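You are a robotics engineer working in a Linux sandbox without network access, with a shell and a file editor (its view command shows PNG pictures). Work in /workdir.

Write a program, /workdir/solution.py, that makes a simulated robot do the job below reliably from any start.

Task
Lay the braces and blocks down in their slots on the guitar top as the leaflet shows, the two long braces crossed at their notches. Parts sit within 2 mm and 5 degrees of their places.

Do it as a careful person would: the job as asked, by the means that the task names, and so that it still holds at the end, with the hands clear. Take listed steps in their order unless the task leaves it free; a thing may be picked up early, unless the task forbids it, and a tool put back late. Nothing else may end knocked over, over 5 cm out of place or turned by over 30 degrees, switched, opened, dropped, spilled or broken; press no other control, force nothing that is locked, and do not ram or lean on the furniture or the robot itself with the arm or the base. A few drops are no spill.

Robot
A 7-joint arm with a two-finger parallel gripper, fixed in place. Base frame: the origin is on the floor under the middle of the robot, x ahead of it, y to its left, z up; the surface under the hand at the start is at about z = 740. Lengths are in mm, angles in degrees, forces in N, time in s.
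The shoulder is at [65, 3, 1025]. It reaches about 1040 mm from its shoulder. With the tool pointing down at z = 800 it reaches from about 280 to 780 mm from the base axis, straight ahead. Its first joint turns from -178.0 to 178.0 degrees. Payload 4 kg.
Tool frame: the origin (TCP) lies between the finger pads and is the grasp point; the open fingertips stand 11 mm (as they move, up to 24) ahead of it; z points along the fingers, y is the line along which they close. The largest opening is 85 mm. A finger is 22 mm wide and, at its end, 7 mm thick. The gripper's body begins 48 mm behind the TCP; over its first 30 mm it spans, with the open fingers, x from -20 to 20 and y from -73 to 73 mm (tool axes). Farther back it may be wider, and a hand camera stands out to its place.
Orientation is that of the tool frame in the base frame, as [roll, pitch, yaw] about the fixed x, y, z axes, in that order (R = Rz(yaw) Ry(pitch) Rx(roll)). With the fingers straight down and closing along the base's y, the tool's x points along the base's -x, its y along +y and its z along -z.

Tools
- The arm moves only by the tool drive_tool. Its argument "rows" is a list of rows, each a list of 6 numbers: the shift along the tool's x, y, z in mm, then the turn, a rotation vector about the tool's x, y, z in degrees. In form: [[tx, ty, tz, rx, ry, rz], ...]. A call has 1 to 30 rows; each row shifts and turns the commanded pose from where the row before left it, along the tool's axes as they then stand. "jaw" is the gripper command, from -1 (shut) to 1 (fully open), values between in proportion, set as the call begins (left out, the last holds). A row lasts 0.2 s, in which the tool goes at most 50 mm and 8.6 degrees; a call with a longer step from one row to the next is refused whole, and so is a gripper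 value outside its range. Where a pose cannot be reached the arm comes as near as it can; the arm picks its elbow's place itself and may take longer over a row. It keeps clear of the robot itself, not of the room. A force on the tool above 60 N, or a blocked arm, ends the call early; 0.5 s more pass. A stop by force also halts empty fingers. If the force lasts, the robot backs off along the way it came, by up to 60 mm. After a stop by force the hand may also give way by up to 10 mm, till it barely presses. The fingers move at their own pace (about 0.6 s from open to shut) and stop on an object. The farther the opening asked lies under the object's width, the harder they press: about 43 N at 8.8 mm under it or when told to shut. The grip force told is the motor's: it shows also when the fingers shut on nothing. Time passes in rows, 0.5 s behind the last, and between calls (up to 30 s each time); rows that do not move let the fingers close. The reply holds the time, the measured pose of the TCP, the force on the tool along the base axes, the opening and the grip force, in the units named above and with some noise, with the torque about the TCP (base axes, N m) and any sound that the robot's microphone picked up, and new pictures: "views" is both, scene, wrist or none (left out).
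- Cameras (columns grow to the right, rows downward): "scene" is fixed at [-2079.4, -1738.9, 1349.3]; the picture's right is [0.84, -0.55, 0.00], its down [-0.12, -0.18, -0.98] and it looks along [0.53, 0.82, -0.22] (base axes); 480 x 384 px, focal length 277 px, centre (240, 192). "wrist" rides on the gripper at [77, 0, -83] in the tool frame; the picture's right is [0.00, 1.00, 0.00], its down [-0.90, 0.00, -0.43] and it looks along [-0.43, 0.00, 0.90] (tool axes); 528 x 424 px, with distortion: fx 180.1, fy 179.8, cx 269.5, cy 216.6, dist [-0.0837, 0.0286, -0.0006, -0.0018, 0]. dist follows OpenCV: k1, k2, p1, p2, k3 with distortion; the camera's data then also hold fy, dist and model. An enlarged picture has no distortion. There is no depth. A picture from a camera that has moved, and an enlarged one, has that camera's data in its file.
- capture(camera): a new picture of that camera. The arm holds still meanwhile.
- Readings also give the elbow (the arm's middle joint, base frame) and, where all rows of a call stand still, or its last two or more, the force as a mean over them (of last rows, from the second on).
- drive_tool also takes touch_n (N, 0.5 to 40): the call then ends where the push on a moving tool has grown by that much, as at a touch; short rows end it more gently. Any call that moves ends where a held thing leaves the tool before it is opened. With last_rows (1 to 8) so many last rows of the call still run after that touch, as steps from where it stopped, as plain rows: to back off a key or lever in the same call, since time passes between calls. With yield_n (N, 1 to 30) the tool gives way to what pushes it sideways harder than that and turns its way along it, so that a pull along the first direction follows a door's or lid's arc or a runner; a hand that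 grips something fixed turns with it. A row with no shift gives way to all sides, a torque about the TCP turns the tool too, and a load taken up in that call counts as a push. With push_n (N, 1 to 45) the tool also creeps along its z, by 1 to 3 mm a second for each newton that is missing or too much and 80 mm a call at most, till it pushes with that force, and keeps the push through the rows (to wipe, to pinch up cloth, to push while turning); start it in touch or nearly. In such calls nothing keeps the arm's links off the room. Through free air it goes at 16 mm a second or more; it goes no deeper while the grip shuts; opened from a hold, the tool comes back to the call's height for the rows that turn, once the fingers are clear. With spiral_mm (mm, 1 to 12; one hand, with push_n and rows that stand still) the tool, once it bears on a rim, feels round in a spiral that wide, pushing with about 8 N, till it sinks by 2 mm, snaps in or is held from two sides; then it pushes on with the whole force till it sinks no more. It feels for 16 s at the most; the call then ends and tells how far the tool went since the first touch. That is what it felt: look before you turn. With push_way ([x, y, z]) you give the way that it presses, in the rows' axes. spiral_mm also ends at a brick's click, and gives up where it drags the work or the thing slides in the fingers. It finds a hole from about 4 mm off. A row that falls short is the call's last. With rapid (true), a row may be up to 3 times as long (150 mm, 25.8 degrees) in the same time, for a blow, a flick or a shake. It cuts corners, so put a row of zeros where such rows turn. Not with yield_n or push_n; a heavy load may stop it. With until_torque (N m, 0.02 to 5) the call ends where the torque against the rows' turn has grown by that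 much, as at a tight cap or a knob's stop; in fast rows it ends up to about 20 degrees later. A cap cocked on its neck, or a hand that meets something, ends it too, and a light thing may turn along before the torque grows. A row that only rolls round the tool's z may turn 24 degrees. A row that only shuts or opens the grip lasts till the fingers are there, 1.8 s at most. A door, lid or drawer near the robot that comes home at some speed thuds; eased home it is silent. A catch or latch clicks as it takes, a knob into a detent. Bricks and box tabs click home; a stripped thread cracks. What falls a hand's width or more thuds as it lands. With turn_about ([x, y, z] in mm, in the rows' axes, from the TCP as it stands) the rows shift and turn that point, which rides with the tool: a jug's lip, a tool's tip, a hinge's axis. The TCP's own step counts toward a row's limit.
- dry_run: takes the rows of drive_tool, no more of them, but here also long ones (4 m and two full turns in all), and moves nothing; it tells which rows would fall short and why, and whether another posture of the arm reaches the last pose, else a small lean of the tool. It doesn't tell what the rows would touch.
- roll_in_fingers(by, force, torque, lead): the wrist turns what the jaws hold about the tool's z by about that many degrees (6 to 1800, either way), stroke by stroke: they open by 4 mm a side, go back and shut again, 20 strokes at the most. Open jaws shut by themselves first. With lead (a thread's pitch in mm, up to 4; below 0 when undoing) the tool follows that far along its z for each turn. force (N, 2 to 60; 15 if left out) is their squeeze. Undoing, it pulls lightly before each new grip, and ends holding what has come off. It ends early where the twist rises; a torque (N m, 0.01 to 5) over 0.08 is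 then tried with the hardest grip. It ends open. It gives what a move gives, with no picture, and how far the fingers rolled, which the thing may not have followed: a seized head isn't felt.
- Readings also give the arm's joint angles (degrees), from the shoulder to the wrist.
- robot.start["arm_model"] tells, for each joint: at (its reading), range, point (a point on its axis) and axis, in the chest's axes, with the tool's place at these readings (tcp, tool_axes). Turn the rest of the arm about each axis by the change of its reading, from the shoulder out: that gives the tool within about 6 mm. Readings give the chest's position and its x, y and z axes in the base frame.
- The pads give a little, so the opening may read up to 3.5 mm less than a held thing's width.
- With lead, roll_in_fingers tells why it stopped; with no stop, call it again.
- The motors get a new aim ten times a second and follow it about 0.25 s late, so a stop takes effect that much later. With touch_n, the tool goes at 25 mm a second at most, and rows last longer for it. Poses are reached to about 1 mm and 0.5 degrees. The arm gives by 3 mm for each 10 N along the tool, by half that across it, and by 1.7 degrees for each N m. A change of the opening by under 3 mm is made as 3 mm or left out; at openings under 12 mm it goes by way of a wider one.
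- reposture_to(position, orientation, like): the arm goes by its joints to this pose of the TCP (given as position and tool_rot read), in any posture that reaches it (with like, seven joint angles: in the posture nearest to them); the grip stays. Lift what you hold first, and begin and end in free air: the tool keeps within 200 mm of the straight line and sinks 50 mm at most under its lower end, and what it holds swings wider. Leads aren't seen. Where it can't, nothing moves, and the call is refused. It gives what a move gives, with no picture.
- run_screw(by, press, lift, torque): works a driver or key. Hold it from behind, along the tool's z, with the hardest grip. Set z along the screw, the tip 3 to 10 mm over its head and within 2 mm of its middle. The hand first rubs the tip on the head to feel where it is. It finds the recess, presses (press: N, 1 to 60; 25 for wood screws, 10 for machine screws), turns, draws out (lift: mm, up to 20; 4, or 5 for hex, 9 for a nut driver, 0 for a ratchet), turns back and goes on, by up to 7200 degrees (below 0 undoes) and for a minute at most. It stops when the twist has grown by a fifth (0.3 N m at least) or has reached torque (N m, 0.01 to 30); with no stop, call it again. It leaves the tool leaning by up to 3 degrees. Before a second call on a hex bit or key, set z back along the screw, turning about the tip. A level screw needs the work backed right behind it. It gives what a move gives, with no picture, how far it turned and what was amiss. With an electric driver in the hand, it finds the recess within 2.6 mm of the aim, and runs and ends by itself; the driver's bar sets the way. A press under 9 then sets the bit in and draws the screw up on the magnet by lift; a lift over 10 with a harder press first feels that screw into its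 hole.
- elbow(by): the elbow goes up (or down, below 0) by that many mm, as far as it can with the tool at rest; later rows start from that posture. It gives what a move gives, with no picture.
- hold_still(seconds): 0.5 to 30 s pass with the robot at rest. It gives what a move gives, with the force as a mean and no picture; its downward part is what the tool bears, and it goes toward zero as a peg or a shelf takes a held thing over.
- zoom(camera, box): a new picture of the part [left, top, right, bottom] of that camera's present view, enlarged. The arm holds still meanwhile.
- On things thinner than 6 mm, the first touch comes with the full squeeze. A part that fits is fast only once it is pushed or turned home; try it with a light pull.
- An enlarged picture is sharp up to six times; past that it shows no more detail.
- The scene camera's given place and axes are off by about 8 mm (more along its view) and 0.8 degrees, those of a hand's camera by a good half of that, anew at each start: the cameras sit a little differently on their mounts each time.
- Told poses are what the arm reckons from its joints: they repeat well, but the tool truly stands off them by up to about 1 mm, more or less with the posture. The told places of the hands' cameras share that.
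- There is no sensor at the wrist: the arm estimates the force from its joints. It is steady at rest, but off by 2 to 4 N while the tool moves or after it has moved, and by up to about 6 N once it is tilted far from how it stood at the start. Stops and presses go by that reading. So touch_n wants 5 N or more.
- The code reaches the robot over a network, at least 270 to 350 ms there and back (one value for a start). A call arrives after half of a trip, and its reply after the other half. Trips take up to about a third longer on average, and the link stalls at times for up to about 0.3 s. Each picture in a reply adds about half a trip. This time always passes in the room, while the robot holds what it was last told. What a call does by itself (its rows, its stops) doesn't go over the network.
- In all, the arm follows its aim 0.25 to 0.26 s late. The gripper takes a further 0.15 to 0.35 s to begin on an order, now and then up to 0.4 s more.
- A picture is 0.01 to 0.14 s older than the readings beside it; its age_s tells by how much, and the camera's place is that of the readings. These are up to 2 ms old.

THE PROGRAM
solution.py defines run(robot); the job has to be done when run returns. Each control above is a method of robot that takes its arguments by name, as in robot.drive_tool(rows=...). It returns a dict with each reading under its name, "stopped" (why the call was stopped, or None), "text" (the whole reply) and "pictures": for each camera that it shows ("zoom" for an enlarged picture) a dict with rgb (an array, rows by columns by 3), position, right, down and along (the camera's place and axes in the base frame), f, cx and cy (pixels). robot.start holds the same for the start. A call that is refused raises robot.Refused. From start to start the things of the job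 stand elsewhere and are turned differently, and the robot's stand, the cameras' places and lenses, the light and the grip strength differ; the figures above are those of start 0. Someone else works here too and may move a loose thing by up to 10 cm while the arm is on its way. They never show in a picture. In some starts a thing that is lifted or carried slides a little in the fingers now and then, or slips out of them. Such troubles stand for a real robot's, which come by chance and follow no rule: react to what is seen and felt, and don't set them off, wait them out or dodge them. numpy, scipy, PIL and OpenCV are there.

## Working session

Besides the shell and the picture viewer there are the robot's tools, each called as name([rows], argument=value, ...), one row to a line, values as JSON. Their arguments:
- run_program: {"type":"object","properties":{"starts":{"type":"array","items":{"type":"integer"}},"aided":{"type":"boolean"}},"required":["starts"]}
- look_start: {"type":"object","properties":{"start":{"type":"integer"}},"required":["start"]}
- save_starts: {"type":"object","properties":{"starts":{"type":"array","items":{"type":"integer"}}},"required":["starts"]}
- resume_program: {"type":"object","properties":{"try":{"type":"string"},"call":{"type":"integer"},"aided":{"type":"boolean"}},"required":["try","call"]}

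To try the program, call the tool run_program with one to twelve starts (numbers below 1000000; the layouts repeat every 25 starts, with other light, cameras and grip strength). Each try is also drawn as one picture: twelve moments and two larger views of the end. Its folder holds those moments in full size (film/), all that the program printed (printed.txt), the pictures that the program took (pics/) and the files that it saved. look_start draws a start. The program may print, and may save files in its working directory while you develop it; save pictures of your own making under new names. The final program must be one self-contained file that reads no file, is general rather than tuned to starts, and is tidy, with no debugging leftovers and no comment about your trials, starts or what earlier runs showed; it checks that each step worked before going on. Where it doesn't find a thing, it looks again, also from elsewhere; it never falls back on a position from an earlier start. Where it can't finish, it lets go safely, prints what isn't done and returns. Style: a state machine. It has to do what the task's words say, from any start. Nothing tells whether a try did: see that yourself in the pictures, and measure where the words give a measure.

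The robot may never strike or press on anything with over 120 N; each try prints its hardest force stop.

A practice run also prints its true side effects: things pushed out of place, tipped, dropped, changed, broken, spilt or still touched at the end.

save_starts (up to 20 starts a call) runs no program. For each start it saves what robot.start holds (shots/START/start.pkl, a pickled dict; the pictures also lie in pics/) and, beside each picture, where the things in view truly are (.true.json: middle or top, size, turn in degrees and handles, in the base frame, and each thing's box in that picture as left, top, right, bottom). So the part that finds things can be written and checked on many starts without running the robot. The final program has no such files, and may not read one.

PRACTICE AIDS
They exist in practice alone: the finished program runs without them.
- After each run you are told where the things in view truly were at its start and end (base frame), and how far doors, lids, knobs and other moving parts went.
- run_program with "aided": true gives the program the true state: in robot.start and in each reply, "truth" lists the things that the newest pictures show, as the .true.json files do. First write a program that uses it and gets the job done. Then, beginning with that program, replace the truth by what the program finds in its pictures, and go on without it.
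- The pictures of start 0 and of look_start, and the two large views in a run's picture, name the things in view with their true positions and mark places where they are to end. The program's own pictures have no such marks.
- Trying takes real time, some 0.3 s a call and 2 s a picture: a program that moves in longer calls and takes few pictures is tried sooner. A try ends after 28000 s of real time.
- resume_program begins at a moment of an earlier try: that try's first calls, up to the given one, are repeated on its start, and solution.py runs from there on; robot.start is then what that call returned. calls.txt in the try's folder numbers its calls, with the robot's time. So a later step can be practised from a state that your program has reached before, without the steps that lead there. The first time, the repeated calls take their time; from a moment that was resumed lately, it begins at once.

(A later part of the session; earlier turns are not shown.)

```bash
cd /workdir/dev; cat p6_job.py
```

```text
# ------------------------------------------------------------------ the job
# Stations over the board: x, y, the camera's side, lean and distance.
OVER_BOARD = [(-20, 0, 0, 22, 300), (0, 0, 100, 15, 260), (0, 90, 50, 0, 190),
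              (0, -90, -50, 0, 190), (0, 0, -100, 15, 260)]
# Stations over the bench: x, y and lean.
OVER_BENCH = [(-70, -200, 3), (-70, -440, 3), (90, -440, 25), (90, -200, 25),
              (90, 200, 25), (90, 410, 25), (-70, 410, 3), (-70, 200, 3)]


class GiveUp(Exception):
    """The job cannot be finished."""


def squared(held, shape, opening):
    """The pose in the tool frame once the pads have squared the part up, and its axis between them."""
    axis = int(np.argmax(np.abs(held[1, :3]) - np.abs(shape.size - opening - 0.3) / 6))
    normal, middle = held[:3, axis] * np.copysign(1, held[1, axis]), apply(held, (0, 0, shape.height / 2))
    pivot = middle - np.outer(held[:3, 0], held[:3, 0]) @ middle * (axis != 0)
    turn = np.cross(normal, (0, 1, 0))
    turn *= np.degrees(np.arccos(np.clip(normal[1], -1, 1))) / (np.linalg.norm(turn) + 1e-12)
    return pose(pivot * (1, 0, 1)) @ twist(np.r_[0, 0, 0, turn]) @ pose(-pivot) @ held, axis


def search_pattern(shape, step, turning=True):
    """Small shifts and turns of a part, in the order in which they are worth trying."""
    moves = itertools.product((0, 1, -1, 2, -2, 3, -3), (0, 1, -1), (0, 1, -1) if turning and shape.length > 100 else (0,))
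    return [pose((1.15 * step * x, step * y, 0), np.degrees(1.8 * step * turn / shape.length))
            for x, y, turn in sorted(moves, key=lambda m: 0.7 * abs(m[0]) ** 1.5 + abs(m[1]) + 1.3 * abs(m[2]))]


class Job:
    """A state machine: each state is a method that returns the next state."""

    def __init__(self, robot):
        self.robot, self.arm = robot, Arm(robot)
        self.scene = self.planner = None
        self.slot = self.part = self.grasp = self.held = self.seat = self.stroke = None
        self.sightings, self.searches, self.tries = 0, 0, collections.Counter()
        self.bench_views, self.bad_places = [], []
        self.review_due, self.doubtful, self.vouched = False, [], set()

    def run(self):
        state = self.find_template
        while state is not None:
            try:
                log('state', state.__name__)
                state = state()
            except (Blocked, self.robot.Refused) as trouble:
                log('TROUBLE', trouble)
                state = self.recover
            except GiveUp as reason:
                self.give_up(reason)
                state = None

    def count(self, what, limit):
        self.tries[what] += 1
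        if self.tries[what] > limit:
            raise GiveUp(what)
        return self.tries[what]

    # -------------------------------------------------------------- helpers
    def travel(self, goal, opening=None):
        points = None if self.held is None else apply(self.held, self.part.shape.points[::3])
        goals = self.planner.route(goal, None if self.held is None else self.part, points, opening)
        if goals is None:
            raise Blocked("no free way")
        self.arm.move(*goals, **({} if opening is None else {"jaw": jaw_for(opening)}))
        log('   at', np.round(self.arm.reply["joint angles"]).astype(int).tolist())

    def retreat(self, side=None):
        """Draw the hand up and in, clear of everything, and unwind the arm towards the template."""
        arm = self.arm
        arm.command, bearing = arm.tool, arm.bearing(arm.tool, 0)
        lifts = [raised(arm.tool, by) for by in (8, 30, 60) if arm.tool[2, 3] < arm.shoulder[2]] or [arm.tool]
        way = arm.shoulder + apply(pose(yaw=bearing), (370, 0, 60)) - lifts[-1][:3, 3]
        steps = int(np.linalg.norm(way) / 35) + 1
        arm.drive(lifts + [shifted(lifts[-1], way * (i + 1) / steps) for i in range(steps)])
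        if side is None:
            side = bearing if self.scene is None else arm.bearing(self.scene.board, 0)
        rest = hand(arm.shoulder + apply(pose(yaw=side), (400, 0, 45)), side, 15)
        try:
            arm.unwind(rest)
        except self.robot.Refused:
            arm.move(rest)

    def within_reach(self, T):
        """T, shifted to or from the shoulder as far as the arm needs."""
        outward = np.r_[(T[:3, 3] - self.arm.shoulder)[:2], 0]
        outward /= np.linalg.norm(outward)
        options = (shifted(T, outward * by) for by in sorted(range(-300, 301, 10), key=abs))
        return next((option for option in options if self.arm.reaches(option, 4)), T)

    def look_at(self, *solids, margin=12.0):
        """An enlarged picture of these solids."""
        points = np.vstack(solids)
        return self.arm.look(np.vstack([points + step for step in corners((-margin, -margin, 0), (margin, margin, 1))]))

    def visit_sides(self, part, back=0.0):
        """Go to each side of the part in turn, for a slanting look from that far `back`."""
        frame, board = stance(part)[0], self.scene.board
        frame = pose(frame[:3, 3], heading(board) + wrap(heading(frame) - heading(board), 180))
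        first = 1 if apply(inv(frame), board[:3, 3])[1] < 0 else -1
        for side in (first, -first):
            stations = (self.within_reach(aimed(apply(frame, (-back, aside * side, 0)), yaw, 15, 190 + back / 2))
                        for aside in (85, 50, 15, -40, -120) for yaw in (heading(frame), heading(board)))
            station = next((T for T in stations if self.planner.route(T, opening=85) is not None), None)
            if station is not None:
                self.travel(station, 85)
            yield side

    def next_slot(self):
        return next((slot for slot in range(len(SLOTS)) if slot not in self.scene.laid), None)

    def look_round(self, dark, place, guesses):
        """Look at a place from four sides, for a missing part that may lie there in any pose."""
        scene, views = self.scene, []
        size = 25 + max(SHAPES[kind].length for kind in scene.missing() if SHAPES[kind].dark == dark) / 2
        for side in ((1, 1), (-1, 1), (-1, -1), (1, -1)):
            turned = hand((0, 0, 0), heading(scene.board), 8)
            eyes = (place + scene.board[:3, :3] @ (x * side[0], y * side[1], 175) for x in (90, 55, 20) for y in (90, 45, 0))
            stations = (self.within_reach(shifted(turned, eye - apply(turned, CAMERA_PLACE))) for eye in eyes)
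            station = next((T for T in stations if self.planner.route(T, opening=85) is not None), None)
            if station is not None:
                self.travel(station, 85)
                views.append(self.look_at([place], margin=max(size, 60)))
                views[-1].displace(inv(self.drift(views[-1])))
        slot = self.next_slot()
        seat = self.seat_of(slot)
        if np.linalg.norm(seat[:3, 3] - place) < size:
            guesses = guesses + [(LOWER if SLOTS[slot][0] == UPPER else SLOTS[slot][0], seat)]
        log('   round', place.round(), dump=dict(views=views, scene=scene, dark=dark, place=place, guesses=guesses))
        if views:
            scene.find_stray(views, dark, place, guesses)

    def seat_of(self, slot):
        """The pose that the part is to have; the upper brace goes by the lower one's notch."""
        seat = slot_pose(self.scene.board, slot)
        if SLOTS[slot][0] == UPPER:
            miss = apply(self.scene.laid[slot - 1].pose, (NOTCH_AT, 0, 0)) - apply(seat, (NOTCH_AT, 0, 0))
            seat = shifted(seat, np.r_[np.clip(miss[:2], -0.7, 0.7), 0])
        return seat

    def drift(self, view):
        """How the board is displaced in this view, which is what the arm is off by here."""
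        board, marks = register(view, self.scene.board, self.scene.covered(view),
                                (1.5, 1.5, FIXED, FIXED, FIXED, 0.15), (2.5, 1.5, 1))
        log('   reg', untwist(inv(self.scene.board) @ board).round(2), len(marks[0]), round(marks[3], 2))
        return board @ inv(self.scene.board) if len(marks[0]) > 15 else np.eye(4)

    def sight(self, tool, opening):
        """Look at the loose part from over this pose.  Gives its displacement, None if it is gone."""
        scene, part = self.scene, self.part
        self.travel(raised(tool, ABOVE), opening)
        view = self.look_at(part.solid(), margin=20)
        if scene.on_board(part.solid()):
            bare, mask = scene.evidence_by_hue(view, part.shape.dark, part)[3], view.paint_part(part.kind, part.pose)
            T, truth = part.pose, float((mask & bare).sum() < 0.35 * mask.sum())
        else:
            T, _, truth = scene.judge([scene.evidence(view, part)], part.kind, part.pose)
        log('   look', untwist(inv(part.pose) @ T).round(2)[[0, 1, 5]], round(truth, 2), dump=dict(views=[view], scene=scene, kind=part.kind, pose=part.pose))
        if truth < 0.75 or np.linalg.norm(T[:3, 3] - part.pose[:3, 3]) > 6:
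            scene.loose.remove(part)
            return None
        change, part.pose = T @ inv(part.pose), T
        return change

    def measure_held(self, view, reaches):
        """Find the part's place in the fingers."""
        part, scene = self.part, self.scene
        hidden = scene.covered(view, part, margin=1) | scene.wooden(view)
        part.pose, share = fit_part([(view, hidden)], part.kind, self.arm.tool @ self.held,
                                    (3, 0.7, FIXED, FIXED, FIXED, 0.5), reaches)
        log('   inhand', untwist(inv(self.arm.tool @ self.held) @ part.pose).round(2)[[0, 1, 5]], round(share, 2), self.arm.opening, dump=dict(views=[view], held=self.held, kind=part.kind, scene=scene))
        self.held = inv(self.arm.tool) @ part.pose

    def hop(self, goal, clear):
        """Lift the hand to `clear` over the goal's height, and take it across to over the goal."""
        arm = self.arm
        lift = raised(arm.tool, max(0.0, goal[2, 3] + clear - arm.tool[2, 3]))
        if arm.drive(arm.path([lift, raised(goal, clear)], 20)) or self.has_dropped():
            raise Blocked(arm.reply["stopped"])

    def touch_down(self, T, clear, doubt=np.inf):
        """Take the held part to `clear` over the pose T and feel it down.  Gives its height over T."""
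        self.hop(T @ inv(self.held), clear)
        return self.press(T @ inv(self.held), doubt)

    def press(self, goal, doubt=np.inf):
        """Feel down to a touch, twice if it comes higher than `doubt`.  Gives the height over the goal."""
        arm = self.arm
        for _ in range(2):
            touched = arm.feel(raised(goal, -22), 9, 2)
            log('   touch', untwist(inv(goal) @ arm.tool).round(2), arm.reply["force"])
            if not touched or self.has_dropped():
                raise Blocked("nothing was felt")
            if arm.tool[2, 3] - goal[2, 3] < doubt:
                break
        return arm.tool[2, 3] - goal[2, 3]

    def pressing_pose(self, yaw):
        """The shut hand's pose on the middle of the part, once that is home."""
        top = self.scene.level + SLOT_FLOOR + self.part.shape.height
        return hand((*self.seat[:2, 3], top + tip_length(0)), yaw)

    def has_dropped(self):
        return self.held is not None and self.arm.opening < max(self.grasp.width - 3.5, 1.0)

    def let_go(self, opening, lift=ABOVE):
        arm = self.arm
        arm.set_jaws(min(opening, 85), 3)
        self.held = None
        arm.move(raised(arm.tool, 8), raised(arm.tool, lift))

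    def seen_in_slot(self, slot, views):
        """Whether the views show the laid part in its slot; its pose is brought up to date."""
        scene, part = self.scene, self.scene.laid[slot]
        seat = max(seatings(part.kind, slot_pose(scene.board, slot)), key=lambda T: T[:3, 0] @ part.pose[:3, 0])
        sights = [(view, scene.covered(view, part, margin=1) | scene.wooden(view, slot)) for view in views]
        T, share = fit_part(sights, part.kind, seat, (2, 2, FIXED, FIXED, FIXED, 2), (2.5, 1.5, 1), SLOT_DEPTH + 0.2)
        wrong = allowed = 0
        for view, hidden in sights:
            mask = cv2.erode(view.paint_part(part.kind, T).astype(np.uint8), np.ones((3, 3), np.uint8)) > 0
            telling = mask & ~hidden & (part.shape.dark | ~scene.wooden(view))
            wrong += (telling & ((view.blueness > 0.02) | (part.shape.dark & (view.hue < scene.hue)))).sum()
            allowed += 0.4 * telling.sum() + 0.03 * mask.sum()
        miss = untwist(inv(seat) @ T)
        log('   check', miss.round(2)[[0, 1, 5]], round(share, 2), 'wrong', wrong, int(allowed), 'slot', slot)
        good = share > 0.35 and wrong <= allowed and (np.abs(miss[[0, 1, 5]]) < (2.8, 2.2, 4)).all()
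        part.pose = T if good else seat
        return good

    def board_views(self, stations):
        """Pictures of the template, each set right by the slots' rims."""
        views = []
        for station in stations:
            self.travel(self.within_reach(station), 85)
            views.append(self.arm.look(box=[100, 70, 430, 335]))
            views[-1].displace(inv(self.drift(views[-1])))
        log('   seen', dump=dict(views=views, scene=self.scene, slot=self.slot))
        return views

    # -------------------------------------------------------------- states: getting to know the bench
    def find_template(self):
        arm = self.arm
        attempt = self.count("the template was not found", 8)
        patch = blue_patch(View(self.robot.start["pictures"]["wrist"], arm.opening, np.zeros(6)))
        x, y = (1, 0) if patch is None else patch.mean(0) - arm.shoulder[:2]
        side = np.degrees(np.arctan2(y, x)) + (0, 0, 45, -45, 90, -90, 20, -20)[attempt - 1]
        self.retreat(side)
        view = arm.look(box=[0, 0, *PICTURE_SIZE])
        patch = blue_patch(view)
        if patch is None:
            return self.find_template
        guess = pose((*cv2.minAreaRect(patch)[0], BENCH_Z), side)
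        self.seat = place_template(view, guess, 60, np.arange(-180, 180, 4.0))
        return self.calibrate

    def calibrate(self):
        arm, board, views, boards = self.arm, self.seat, [], []
        for station in board_stations(board):
            arm.move(station, jaw=1)
            views.append(arm.look(box=[100, 70, 430, 335]))
            boards.append(place_template(views[-1], board, 24, np.arange(-4, 4.1, 1.0)))
        found = calibrate(views, boards, BENCH_Z)
        if found is None:
            return self.find_template
        over_mat = hand(apply(found[0], (60, 45, MAT_TOP + tip_length(0))), heading(board))
        arm.move(raised(over_mat, 60), raised(over_mat, 15), jaw=-1)
        touched = arm.feel(raised(over_mat, -10), 9) and arm.feel(raised(over_mat, -10), 9)
        level = arm.tool[2, 3] - tip_length(0) - MAT_TOP
        arm.move(raised(over_mat, 120))
        found = calibrate(views, boards, level) if touched and abs(level - BENCH_Z) < 5 else None
        if found is None:
            return self.find_template
        log('level', level, found[1].round(2))
        self.scene, arm.mount_error = Scene(found[0]), found[1]
< truncated lines 279-394 >
...)
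        return self.choose

    def approach(self):
        """Look at the part from over it, and come down round it."""
        arm = self.arm
        self.count(f"the {SLOTS[self.slot][0]} would not go into slot {self.slot + 1}", 16)
        self.planner.failed.append(self.grasp.tool)
        change = self.sight(self.grasp.tool, self.grasp.opening)
        if change is None:
            self.planner.failed.pop()
            return self.choose
        tool = change @ self.grasp.tool
        arm.move(raised(tool, ABOVE - 12))
        if arm.descend(tool, (7, 4, 0)):
            arm.feel(tool, 7, 3)
        log('   down', untwist(inv(tool) @ arm.tool).round(2), arm.reply["stopped"])
        if arm.tool[2, 3] < tool[2, 3] + 1.5:
            return self.grip
        points = apply(inv(arm.tool) @ self.part.pose, self.part.shape.points)
        deep_enough = points[np.abs(points[:, 0]) < FINGER_HALF, 2].min(initial=99) < tip_length(self.grasp.width) - 4
        arm.move(raised(arm.tool, 0.8 if deep_enough else ABOVE))
        self.part.doubt = None if deep_enough else "stance"
        return self.grip if deep_enough else self.choose

    def grip(self):
        arm, part, grasp = self.arm, self.part, self.grasp
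        arm.set_jaws(0, 3)
        log('   grip', arm.opening, arm.reply["gripper_force"], arm.reply["force"])
        held, axis = squared(inv(arm.tool) @ part.pose, part.shape, arm.opening)
        width = part.shape.size[axis] if grasp.purpose == MOVE else grasp.width
        if not max(width - 3.5, 1.0) < arm.opening < min(width + (6 if grasp.purpose == MOVE else 2), grasp.opening - 2):
            self.let_go(grasp.opening)
            part.doubt = "stance"
            return self.choose
        self.planner.failed.clear()
        self.grasp, self.held, self.sightings = grasp._replace(width=width), held, 0
        if grasp.purpose != LAY:
            return self.set_down
        self.held = held @ pose(yaw=90 * (axis == 0))
        self.measure_held(self.look_at(part.solid()), (2, 1.5, 1))
        return self.carry

    # -------------------------------------------------------------- states: laying it
    def carry(self):
        """Bring the part beside its slot, and see both in one picture."""
        arm, part = self.arm, self.part
        laying = self.planner.laying(part, self.held, self.seat_of(self.slot), self.grasp.width)
        self.sightings += 1
        if laying is None or self.sightings > 3:
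            return self.set_down
        seat = laying[1]
        self.travel(self.planner.hover(part, self.held, seat))
        part.pose = arm.tool @ self.held
        view = self.look_at(part.solid(), apply(seat, part.shape.corners))
        self.measure_held(view, (5, 3, 1.5, 1))
        self.seat = self.drift(view) @ seat
        return {PLATE: self.lower, UPPER: self.cross}.get(part.kind, self.rest_on_rim)

    def rest_on_rim(self):
        """Rest the part on the mat by its slot, which levels it and tells how low it hangs."""
        arm, part = self.arm, self.part
        rest = self.planner.on_rim(part, self.held, self.seat, self.grasp.width)
        arm.move(raised(rest, HOVER - 6) @ inv(self.held))
        height = self.touch_down(rest, 7, 1.2)
        self.held = inv(arm.tool) @ raised(arm.tool @ self.held, -height)
        return self.lower if abs(height) < 1.2 else self.lift_off

    def cross(self):
        """Lower the upper brace into the lower one's notch, turned a little for more play, onto the mat."""
        arm = self.arm
        rest = raised(self.seat, SLOT_DEPTH) @ pose((NOTCH_AT, 0, 0), -3) @ pose((-NOTCH_AT, 0, 0))
        arm.move(raised(rest, HOVER - 6) @ inv(self.held))
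        for shift in search_pattern(self.part.shape, 0.8, turning=False)[:9]:
            goal = rest @ shift @ inv(self.held)
            self.hop(goal, 19)
            height = arm.tool[2, 3] - goal[2, 3] if arm.descend(goal, (15, 11, 7.5)) else self.press(goal)
            log('   cross', untwist(inv(goal) @ arm.tool).round(2))
            if height < 2.3:
                self.held = inv(arm.tool) @ raised(arm.tool @ self.held, -height)
                self.seat = self.seat @ shift
                return self.lower
        return self.lift_off

    def lower(self):
        """Feel for the slot: the part is in it once it sinks below the rim, if the fingers let it."""
        part, rim = self.part, SLOT_DEPTH
        fingertips = apply(inv(self.held), hand_points(round(self.grasp.width)))[:, 2].min()
        enough = min(SLOT_DEPTH, fingertips) - 0.8
        pattern = search_pattern(part.shape, 0.6 if part.kind == UPPER else 1.0)
        for shift in pattern[:7 if self.sightings == 1 else 15]:
            height = self.touch_down(self.seat @ shift, SLOT_DEPTH + 1.5)
            if rim - height > enough or enough < 1.0:
                return self.release
            rim = min(rim, height) if rim - height < 0.8 else rim
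        return self.lift_off

    def lift_off(self):
        """Lift the part straight off the template, to measure it again; or the brace that it is to cross."""
        self.arm.move(raised(self.arm.tool, HOVER))
        self.review_due |= self.part.kind == UPPER
        return self.set_down if self.part.kind == UPPER else self.carry

    def release(self):
        self.part.pose = self.arm.tool @ self.held
        self.vouched.discard(self.slot)
        self.let_go(self.grasp.width + RELEASE, 15 + self.part.shape.height / 2)
        return self.press_home

    def press_home(self):
        """Press on the part with the shut fingers, whose height tells whether it is home."""
        arm, part = self.arm, self.part
        goal = self.pressing_pose(hand_angles(arm.tool)[0])
        arm.move(raised(goal, 10))
        arm.set_jaws(0, 3)
        height = self.press(goal, 0.9)
        across = 1.0 if part.shape.width > part.shape.height else 0.6
        for sweep in (3.0, 4.5, 6.0):
            if 0.9 < height < SLOT_DEPTH + 1.5:
                legs = [(0, 0), (1, 0), (-1, 0), (0, 0), (0, across), (0, -across), (0, 0)]
                arm.drive(arm.path([goal @ pose((sweep * x, sweep * y, 5 - height)) for x, y in legs]
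                                   + [raised(goal, height + 3)], 3))
                height = self.press(goal)
        arm.move(raised(arm.tool, 8), raised(goal, ABOVE), jaw=jaw_for(part.shape.width + RELEASE))
        if not -1.8 < height <= 0.9:
            part.doubt = "stance"
            return self.choose
        self.scene.loose.remove(part)
        self.scene.laid[self.slot] = part
        self.review_due |= self.next_slot() is None
        return self.check

    def check(self):
        """See that the part has stayed in its slot."""
        view = self.look_at(self.part.solid(), margin=25)
        view.displace(inv(self.drift(view)))
        log('   seen', dump=dict(views=[view], scene=self.scene, slot=self.slot))
        if not self.seen_in_slot(self.slot, [view]) and self.slot not in self.vouched:
            self.doubtful.append(self.slot)
        return self.choose

    def inspect(self):
        """Look at a doubtful slot from two sides."""
        scene, slot = self.scene, self.doubtful[-1]
        target = raised(slot_pose(scene.board, slot), 5)[:3, 3]
        views = self.board_views(aimed(target, heading(scene.board) + yaw, 10, 200) for yaw in (-70, 70))
        if not self.seen_in_slot(self.doubtful.pop(), views):
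            scene.loose.append(scene.laid.pop(slot))
            scene.loose[-1].doubt = "stance"
        return self.choose

    def review(self):
        """Look over the whole template with the hand clear of it."""
        views = self.board_views(board_stations(self.scene.board)[::-1])
        self.doubtful = [slot for slot in self.scene.laid if not self.seen_in_slot(slot, views) and slot not in self.vouched]
        self.review_due = False
        return self.choose

    def finish(self):
        self.arm.move(raised(self.arm.tool, 30))
        print("All braces and blocks lie in their slots.")

    # -------------------------------------------------------------- states: getting a part within reach
    def clear_template(self):
        """Press home a stray part that has come to lie in the slot; take any other off the template."""
        part, kind, seat = self.part, SLOTS[self.slot][0], self.seat_of(self.slot)
        self.review_due, self.grasp = True, self.planner.grasp(part, MOVE)[1]
        log('   clear', part.kind, untwist(inv(self.scene.board) @ part.pose).round(), self.grasp and np.round(self.grasp[1:-1]))
        misses = np.abs([untwist(inv(T) @ part.pose) for T in seatings(part.kind, seat) + [seat @ pose(yaw=180)]])
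        if (part.shape.size == SHAPES[kind].size).all() and (misses < (3.5, 3.5, 4, 20, 8, 6)).all(1).any():
            self.tries["found in", self.slot] += 1
            if self.tries["found in", self.slot] <= (4 if self.grasp is None else 1):
                self.seat, part.kind, part.pose, part.doubt = seat, kind, seat, None
                self.vouched.add(self.slot)
                yaw = heading(self.scene.board) + wrap(heading(seat) - heading(self.scene.board), 180)
                self.travel(raised(self.pressing_pose(yaw), HOVER), part.shape.width + RELEASE)
                return self.press_home
        return self.make_room if self.grasp is None else self.approach

    def set_down(self):
        """Put the part down in the open, to take it anew."""
        arm, part = self.arm, self.part
        unsure = self.grasp.purpose == TURN or self.scene.on_board(part.solid()) or not is_level(part)
        place = self.planner.free_place(part, self.held, self.grasp, self.bad_places)
        if place is None:
            raise GiveUp(f"there is no room to set the {part.kind} down")
        self.travel(raised(place, 25))
        if self.press(place, 5.5) > 5.5:
            self.count("the bench is not clear", 4)
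            self.bad_places.append(place[:3, 3])
            return self.set_down
        part.pose = arm.tool @ self.held
        frame, _ = stance(part)
        part.pose = pose((*frame[:2, 3], self.scene.level), heading(frame)) @ inv(frame) @ part.pose
        if unsure or part.pose[2, 2] < 0.5:
            part.doubt = "stance"
        arm.move(raised(arm.tool, 1.2))
        self.let_go(arm.opening + RELEASE + 2)
        return self.choose

    def stand_up(self):
        """Turn a fallen part over in the hand or by a push, or first make or find room for that."""
        part = self.part
        if is_level(part) and stance(part)[0][2, 3] < self.scene.level + 2:
            self.grasp = self.planner.grasp(part, TURN)[1]
            if self.grasp is not None:
                return self.approach
            self.stroke = self.planner.tipping(part)
            if self.stroke is not None:
                return self.push
            places = self.planner.rolling_places(part) if needs_rolling(part) else []
            if places and places[0][1]:
                self.planner.kept_free, (self.part, *_) = places[0]
        self.grasp = self.planner.grasp(self.part, MOVE)[1]
        return self.make_room if self.grasp is None else self.approach

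    def make_room(self):
        """Drag a part that cannot be gripped into the open, or else get a neighbour out of the way."""
        part = self.part

        def gap(other):
            return np.linalg.norm(apply(other.pose, other.shape.points[::4])[:, None]
                                  - apply(part.pose, part.shape.points[::4]), axis=2).min()

        for self.part in sorted((other for other in self.scene.loose if gap(other) < 40), key=gap):
            self.grasp = None if self.part is part else self.planner.grasp(self.part, MOVE)[1]
            if self.grasp is not None:
                return self.approach
            self.stroke = self.planner.drag(self.part)
            if self.stroke is not None and self.tries["drags", self.slot, self.part.kind] < 4:
                self.tries["drags", self.slot, self.part.kind] += 1
                return self.push
        raise GiveUp(f"the {part.kind} cannot be reached")

    def push(self):
        """Make the planned stroke with the shut fingers, its height taken from a touch at its start."""
        arm = self.arm
        self.count(f"the {SLOTS[self.slot][0]} would not go into slot {self.slot + 1}", 16)
        change = self.sight(self.stroke.start, 60)
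        if change is None:
            return self.choose
        start, end = change @ self.stroke.start, change @ self.stroke.end
        arm.move(raised(start, 45), jaw=-1)
        arm.set_jaws(0, 3)
        arm.move(raised(start, 25))
        height = self.press(start, 2.5)
        if height < 2.5:
            end = raised(end, height)
            arm.move(raised(start, end[2, 3] - start[2, 3]))
            arm.feel(end, 12, 2)
            log('   pushed', untwist(inv(end) @ arm.tool).round(2), arm.reply["stopped"])
            arm.drive([shifted(raised(arm.command, end[2, 3] - arm.command[2, 3]), step) for step in self.stroke.arc], touch_n=30)
            log('   arc', arm.reply["force"], arm.reply["stopped"])
            self.part.pose = shifted(self.part.pose, (end - start)[:3, 3] * (0.6, 0.6, 0))
        arm.move(raised(arm.tool, 8), raised(arm.tool, ABOVE))
        return self.examine

    # -------------------------------------------------------------- states: trouble
    def recover(self):
        """Get clear after a move that went wrong, and see whether the part is still held."""
        arm = self.arm
        log('   opening', arm.opening, arm.tool[:3, 3].round())
        if self.has_dropped():
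            self.scene.loose.remove(self.part)
            self.held = None
        else:
            self.count("the arm was blocked again and again", 12)
        if self.scene is None:
            return self.find_template
        self.retreat()
        return self.choose if self.held is None else self.set_down

    def give_up(self, reason):
        """Put down what is held, draw the hand clear and tell what is left to do."""
        arm = self.arm
        for step in (self.set_down, self.lower_and_open):
            with contextlib.suppress(Blocked, GiveUp, self.robot.Refused):
                if self.held is not None:
                    step()
        with contextlib.suppress(Blocked, self.robot.Refused):
            self.retreat()
        laid = {} if self.scene is None else self.scene.laid
        print(f"Not finished: {reason}. Not laid:",
              ", ".join(kind for slot, (kind, *_) in enumerate(SLOTS) if slot not in laid))

    def lower_and_open(self):
        arm = self.arm
        arm.command = arm.tool
        arm.feel(raised(arm.tool, self.scene.level - arm.tool[2, 3]), 9, 5)
        self.let_go(arm.opening + 20)


def board_stations(board):
    return [aimed(apply(board, (x, y, MAT_TOP)), heading(board) + yaw, lean, distance)
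            for x, y, yaw, lean, distance in OVER_BOARD]


def run(robot):
    Job(robot).run()
```

```bash
cd /workdir/dev; sed -n 276,398p p6_job.py; cat p3_arm.py
```

```text
            return self.find_template
        log('level', level, found[1].round(2))
        self.scene, arm.mount_error = Scene(found[0]), found[1]
        self.planner = Planner(arm, self.scene)
        return self.survey

    def survey(self):
        arm, scene, views = self.arm, self.scene, []
        again = self.count("parts were not found where they had been seen", 40) - 1
        sway = np.array([np.sin(2.4 * again), np.sin(1.3 * again)]) * (30, 25)
        for x, y, lean in OVER_BENCH:
            target = apply(scene.board, (x + sway[0], y + sway[1], 0))
            station = self.within_reach(aimed(target, heading(scene.board), lean, 330))
            if scene.bounds is None or views:
                arm.move(station, jaw=1)
            else:
                self.travel(station)
                arm.set_jaws(85, 3)
            views.append(arm.look(box=[45, 0, 485, 353]))
        if scene.leaflet is None:
            scene.map_bench(views)
        scene.drop_moved(views)
        scene.find_parts(views, fallen=again > 0)
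        self.bench_views = views
        log('found', len(scene.loose), [p.kind[:6] + f' {p.pose[2, 2]:.2f}' for p in scene.loose if p.doubt == 'stance'], dump=dict(views=views, scene=scene))
        return self.choose

    def search(self):
        """Look for missing parts on the template, and in odd poses on the bench."""
        scene, slot = self.scene, self.next_slot()
        views = self.bench_views + self.board_views(board_stations(scene.board))
        traces = scene.traces(views)[:3] + [(SHAPES[SLOTS[slot][0]].dark, self.seat_of(slot)[:3, 3])]
        log('   traces', [(d, p.round()) for d, p in traces])
        for dark, place in traces:
            if any(SHAPES[kind].dark == dark for kind in scene.missing()):
                self.look_round(dark, place, [])
        return self.choose

    # -------------------------------------------------------------- states: taking a part
    def choose(self):
        """Settle whatever is in doubt or astray, before the next slot has its turn."""
        scene = self.scene
        self.count("the work does not get on", 400)
        self.part = next((p for p in scene.loose if p.doubt == "stance"), None)
        if self.part is not None:
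            return self.examine
        self.searches = self.searches + 1 if scene.missing() else 0
        if 0 < self.searches <= 6:
            return self.survey if self.searches % 2 else self.search
        self.slot = self.next_slot()
        self.part = next((p for p in scene.loose if scene.on_board(p.solid())), None)
        if self.part is not None:
            return self.clear_template
        if self.doubtful:
            return self.inspect
        if self.review_due:
            return self.review
        return self.finish if self.slot is None else self.select

    def select(self):
        """Pick the part for the slot, and what to do with it first."""
        scene, kind = self.scene, SLOTS[self.slot][0]
        standing = [p for p in scene.loose if is_level(p) and p.pose[2, 2] > 0.5]
        parts = [p for p in standing if p.kind == kind and p.doubt is None]
        for purpose in (LAY, MOVE) if parts else ():
            options = [(*self.planner.grasp(p, purpose, self.seat_of(self.slot)), p) for p in parts]
            cost, self.grasp, self.part = min(options, key=lambda option: option[0])
            if self.grasp is not None:
                log('SLOT', self.slot, kind, 'cost', round(cost, 1), [round(float(v)) for v in self.grasp[1:-1]], purpose[:4], np.round(hand_angles(inv(self.part.pose) @ self.grasp.tool)))
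                return self.approach
        if parts:
            return self.make_room
        for part in scene.loose:
            if part.kind == kind or (kind, part.kind) == (UPPER, LOWER):
                self.part = part
                if part.doubt == "notch" or part not in standing:
                    return self.read_notch if part in standing else self.stand_up
        self.count(f"the {kind} was not found", 2)
        scene.loose.clear()
        self.searches = 0
        return self.choose

    def examine(self):
        """Look closely, from two sides, at a part that has been disturbed."""
        scene, part = self.scene, self.part
        if scene.on_board(part.solid()):
            scene.loose.remove(part)
            self.look_round(part.shape.dark, part.middle, [(part.kind, part.pose)])
            return self.choose
        views = [self.look_at(part.solid(), margin=35) for _ in self.visit_sides(part, 10 + 0.3 * part.shape.length)]
        scene.loose.remove(part)
        scene.drop_moved(views)
        known = len(scene.loose)
        scene.find_parts(views, fallen=True, close=True)
        if part.doubt == "stance" and part.kind in scene.missing():
            T, _, truth = scene.judge([scene.evidence(view) for view in views], part.kind, part.pose)
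            if truth > 0.7:
                scene.add(part.kind, T, None)
        log('examined', [(p.kind, p.pose[2, :3].round(2), (p.middle - part.middle).round()) for p in scene.loose[known:]], dump=dict(views=views, scene=scene))
        return self.choose

    def read_notch(self):
        """Tell the long braces and their ends apart, by a slanting look at the middle."""
        part, scene = self.part, self.scene
        for _ in self.visit_sides(part):
            view = self.look_at(apply(part.pose, corners((-45, -5, 0), (45, 5, 16))))
            _, unknown, _, bare = scene.evidence(view, part)
            T, _ = fit_part([(view, unknown)], LOWER, part.pose, (FIXED, 4, FIXED, FIXED, FIXED, 2), (4, 2))
            options = [(kind, T @ pose(yaw=turn)) for kind in (LOWER, UPPER) for turn in (0, 180)]
            masks = [view.paint_part(*option) for option in options]
            notches = [np.any(masks, 0) & ~mask for mask in masks]
            open_share = [(notch & bare).sum() / max(notch.sum(), 1) for notch in notches]
            log('   notch', np.round(open_share, 2), dump=dict(views=[view], scene=scene, pose=T))
            second, best = np.argsort(open_share)[-2:]
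            if open_share[best] > open_share[second] + 0.25:
                (part.kind, part.pose), part.doubt = options[best], None
                return self.choose
        self.count("the long braces cannot be told apart", 6)
        scene.loose.remove(part)
        return self.choose

    def approach(self):
        """Look at the part from over it, and come down round it."""
# ------------------------------------------------------------------ the arm
class Blocked(Exception):
    """A move that cannot be made, or that was stopped on its way."""


class Arm:
    """Moves the tool to poses, and keeps track of the pose that is commanded."""

    def __init__(self, robot):
        self.robot = robot
        self.shoulder = np.array(robot.start["chest position"], float)
        self.shoulder[:2] += robot.start["arm_model"]["point"][0][:2]
        self.mount_error = np.zeros(6)
        self.biases = []
        self.note(robot.start)
        self.command = self.tool

    def note(self, reply):
        self.reply, self.opening = reply, float(reply["opening"])
        roll, pitch, yaw = reply["tool_rot"]
        bias = np.mean(self.biases[-12:], 0) if self.biases else 0.0
        self.tool = pose(np.array(reply["position"], float) + bias, yaw, pitch, roll)
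        return reply

    # -------------------------------------------------------------- reach
    def bearing(self, T, back=HAND_LENGTH):
        """The side, seen from the shoulder, on which the wrist lies, or a point that far behind T."""
        wrist = apply(T, (0, 0, -back)) - self.shoulder
        return float(np.degrees(np.arctan2(wrist[1], wrist[0])))

    def joints(self, T):
        """Stretch from shoulder to wrist, and the last two joints, with the elbow up."""
        wrist = T[:3, 3] - HAND_LENGTH * T[:3, 2] - self.shoulder
        stretch, out = np.linalg.norm(wrist), np.hypot(wrist[0], wrist[1])
        dip = np.arccos(np.clip((stretch ** 2 + FOREARM ** 2 - UPPER_ARM ** 2) / (2 * stretch * FOREARM), -1, 1))
        slope = np.arctan2(wrist[2], out) - dip
        forearm = np.r_[wrist[:2] / out * np.cos(slope), np.sin(slope)] @ T[:3, :3]
        return stretch, np.degrees(np.arccos(forearm[2])), np.degrees(np.arctan2(forearm[1], forearm[0]))

    def reaches(self, T, slack=0.0):
        stretch, bend, spin = self.joints(T)
        return 255 + slack < stretch < 729 - slack and 8 < bend < 114 - slack / 3 and abs(spin) < 166 - slack

    # -------------------------------------------------------------- moves
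    def path(self, goals, speed=45.0, start=None, turn=8.0):
        """Poses one row apart through the goals, never turning the wrist through its stop."""
        def numbers(T):
            yaw, lean, roll = hand_angles(T)
            return np.r_[T[:3, 3], self.bearing(T) + wrap(yaw - self.bearing(T)), lean, roll]

        poses, here = [], numbers(self.command if start is None else start)
        for goal in goals:
            change = numbers(goal) - here
            if np.abs(change).max() < 0.2 and goal is not goals[-1]:
                continue
            need = max(np.linalg.norm(change[:3]) / speed, np.abs(change[3:]).sum() / turn, 1e-6)
            ramp = np.arange(1, int(np.ceil(need)) + (3 if need > 1 else 1))
            steps = np.minimum(np.minimum(ramp, ramp[::-1]), 2.0)
            for part in np.cumsum(steps) / steps.sum():
                at = here + change * part
                poses.append(hand(at[:3], *at[3:]))
            here = here + change
        return poses

    def rows(self, poses):
        chain = [self.command] + list(poses)
        return [untwist(inv(a) @ b).round(4).tolist() for a, b in zip(chain, chain[1:])]

    def drive(self, poses, **options):
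        """Run the poses as rows.  Tells whether the robot ended the call early."""
        for first in range(0, len(poses), 30):
            chunk = poses[first:first + 30]
            reply = self.note(self.robot.drive_tool(rows=self.rows(chunk), **options))
            self.command = self.tool if reply["stopped"] else chunk[-1]
            if reply["stopped"]:
                return True
        return False

    def move(self, *goals, speed=45.0, **options):
        """Go through free air.  Raises Blocked where the arm does not get there."""
        poses = self.path(goals, speed)
        for first in range(0, len(poses), 30):
            chunk = poses[first:first + 30]
            stopped = self.drive(chunk, **options)
            miss = untwist(inv(chunk[-1]) @ self.tool)
            self.command = self.tool
            if stopped or np.linalg.norm(miss[:3]) > 15 or np.linalg.norm(miss[3:]) > 3:
                raise Blocked(self.reply["stopped"] or "the arm fell short of a pose")

    def trust(self, share):
        """Take that share of the difference between command and reading for a lasting one."""
        self.command = self.command @ twist(share * untwist(inv(self.command) @ self.tool))

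    def descend(self, goal, heights):
        """Come down on the goal by stages, averaging out the arm's errors.  Tells of a touch."""
        for stage, height in enumerate(heights):
            if self.feel(raised(goal, height), 7, 5):
                return True
            self.trust(max(1 / (stage + 1), 0.4))
        return False

    def set_jaws(self, opening, rows=2):
        self.drive([self.command] * rows, jaw=jaw_for(opening))

    def feel(self, goal, force=6.0, step=2.0):
        """Creep to the goal, and tell whether a touch ended that."""
        return self.drive(self.path([goal], step), touch_n=force)

    def unwind(self, T):
        """Go by the joints to T, into the posture with the elbow up and the wrist mid-range."""
        roll, pitch, yaw = Rotation.from_matrix(T[:3, :3]).as_euler("xyz", degrees=True)
        like = [self.bearing(T), 15, 0, 85, 0, 75, float(self.joints(T)[2])]
        self.note(self.robot.reposture_to(position=T[:3, 3].tolist(), orientation=[roll, pitch, yaw], like=like))
        self.command = self.tool

    # -------------------------------------------------------------- pictures
    def look(self, points=None, box=None):
        """An enlarged picture that takes in these points, or this box of the camera's view."""
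        if points is not None:
            pixels = View(dict(self.robot.start["pictures"]["wrist"], rgb=np.zeros((2, 2, 3))), 0, np.zeros(6)
                          ).project(points, self.tool @ MOUNT @ twist(self.mount_error))
            box = np.r_[pixels.min(0), pixels.max(0)]
        size = np.array(PICTURE_SIZE, float)
        low, high = np.clip(box[:2], 0, size), np.clip(box[2:], 0, size)
        half = size * np.clip(((high - low) / size).max(), 1 / 6, 1) / 2
        middle = np.clip((low + high) / 2, half, size - half)
        reply = self.robot.zoom(camera="wrist", box=[int(round(v)) for v in np.r_[middle - half, middle + half]])
        view = View(reply["pictures"]["zoom"], self.opening, self.mount_error)
        self.biases.append(view.tool[:3, 3] - np.array(self.reply["position"], float))
        self.tool = view.tool
        return view


def jaw_for(opening):
    return float(np.clip(opening / 42.5 - 1, -1, 1))
```

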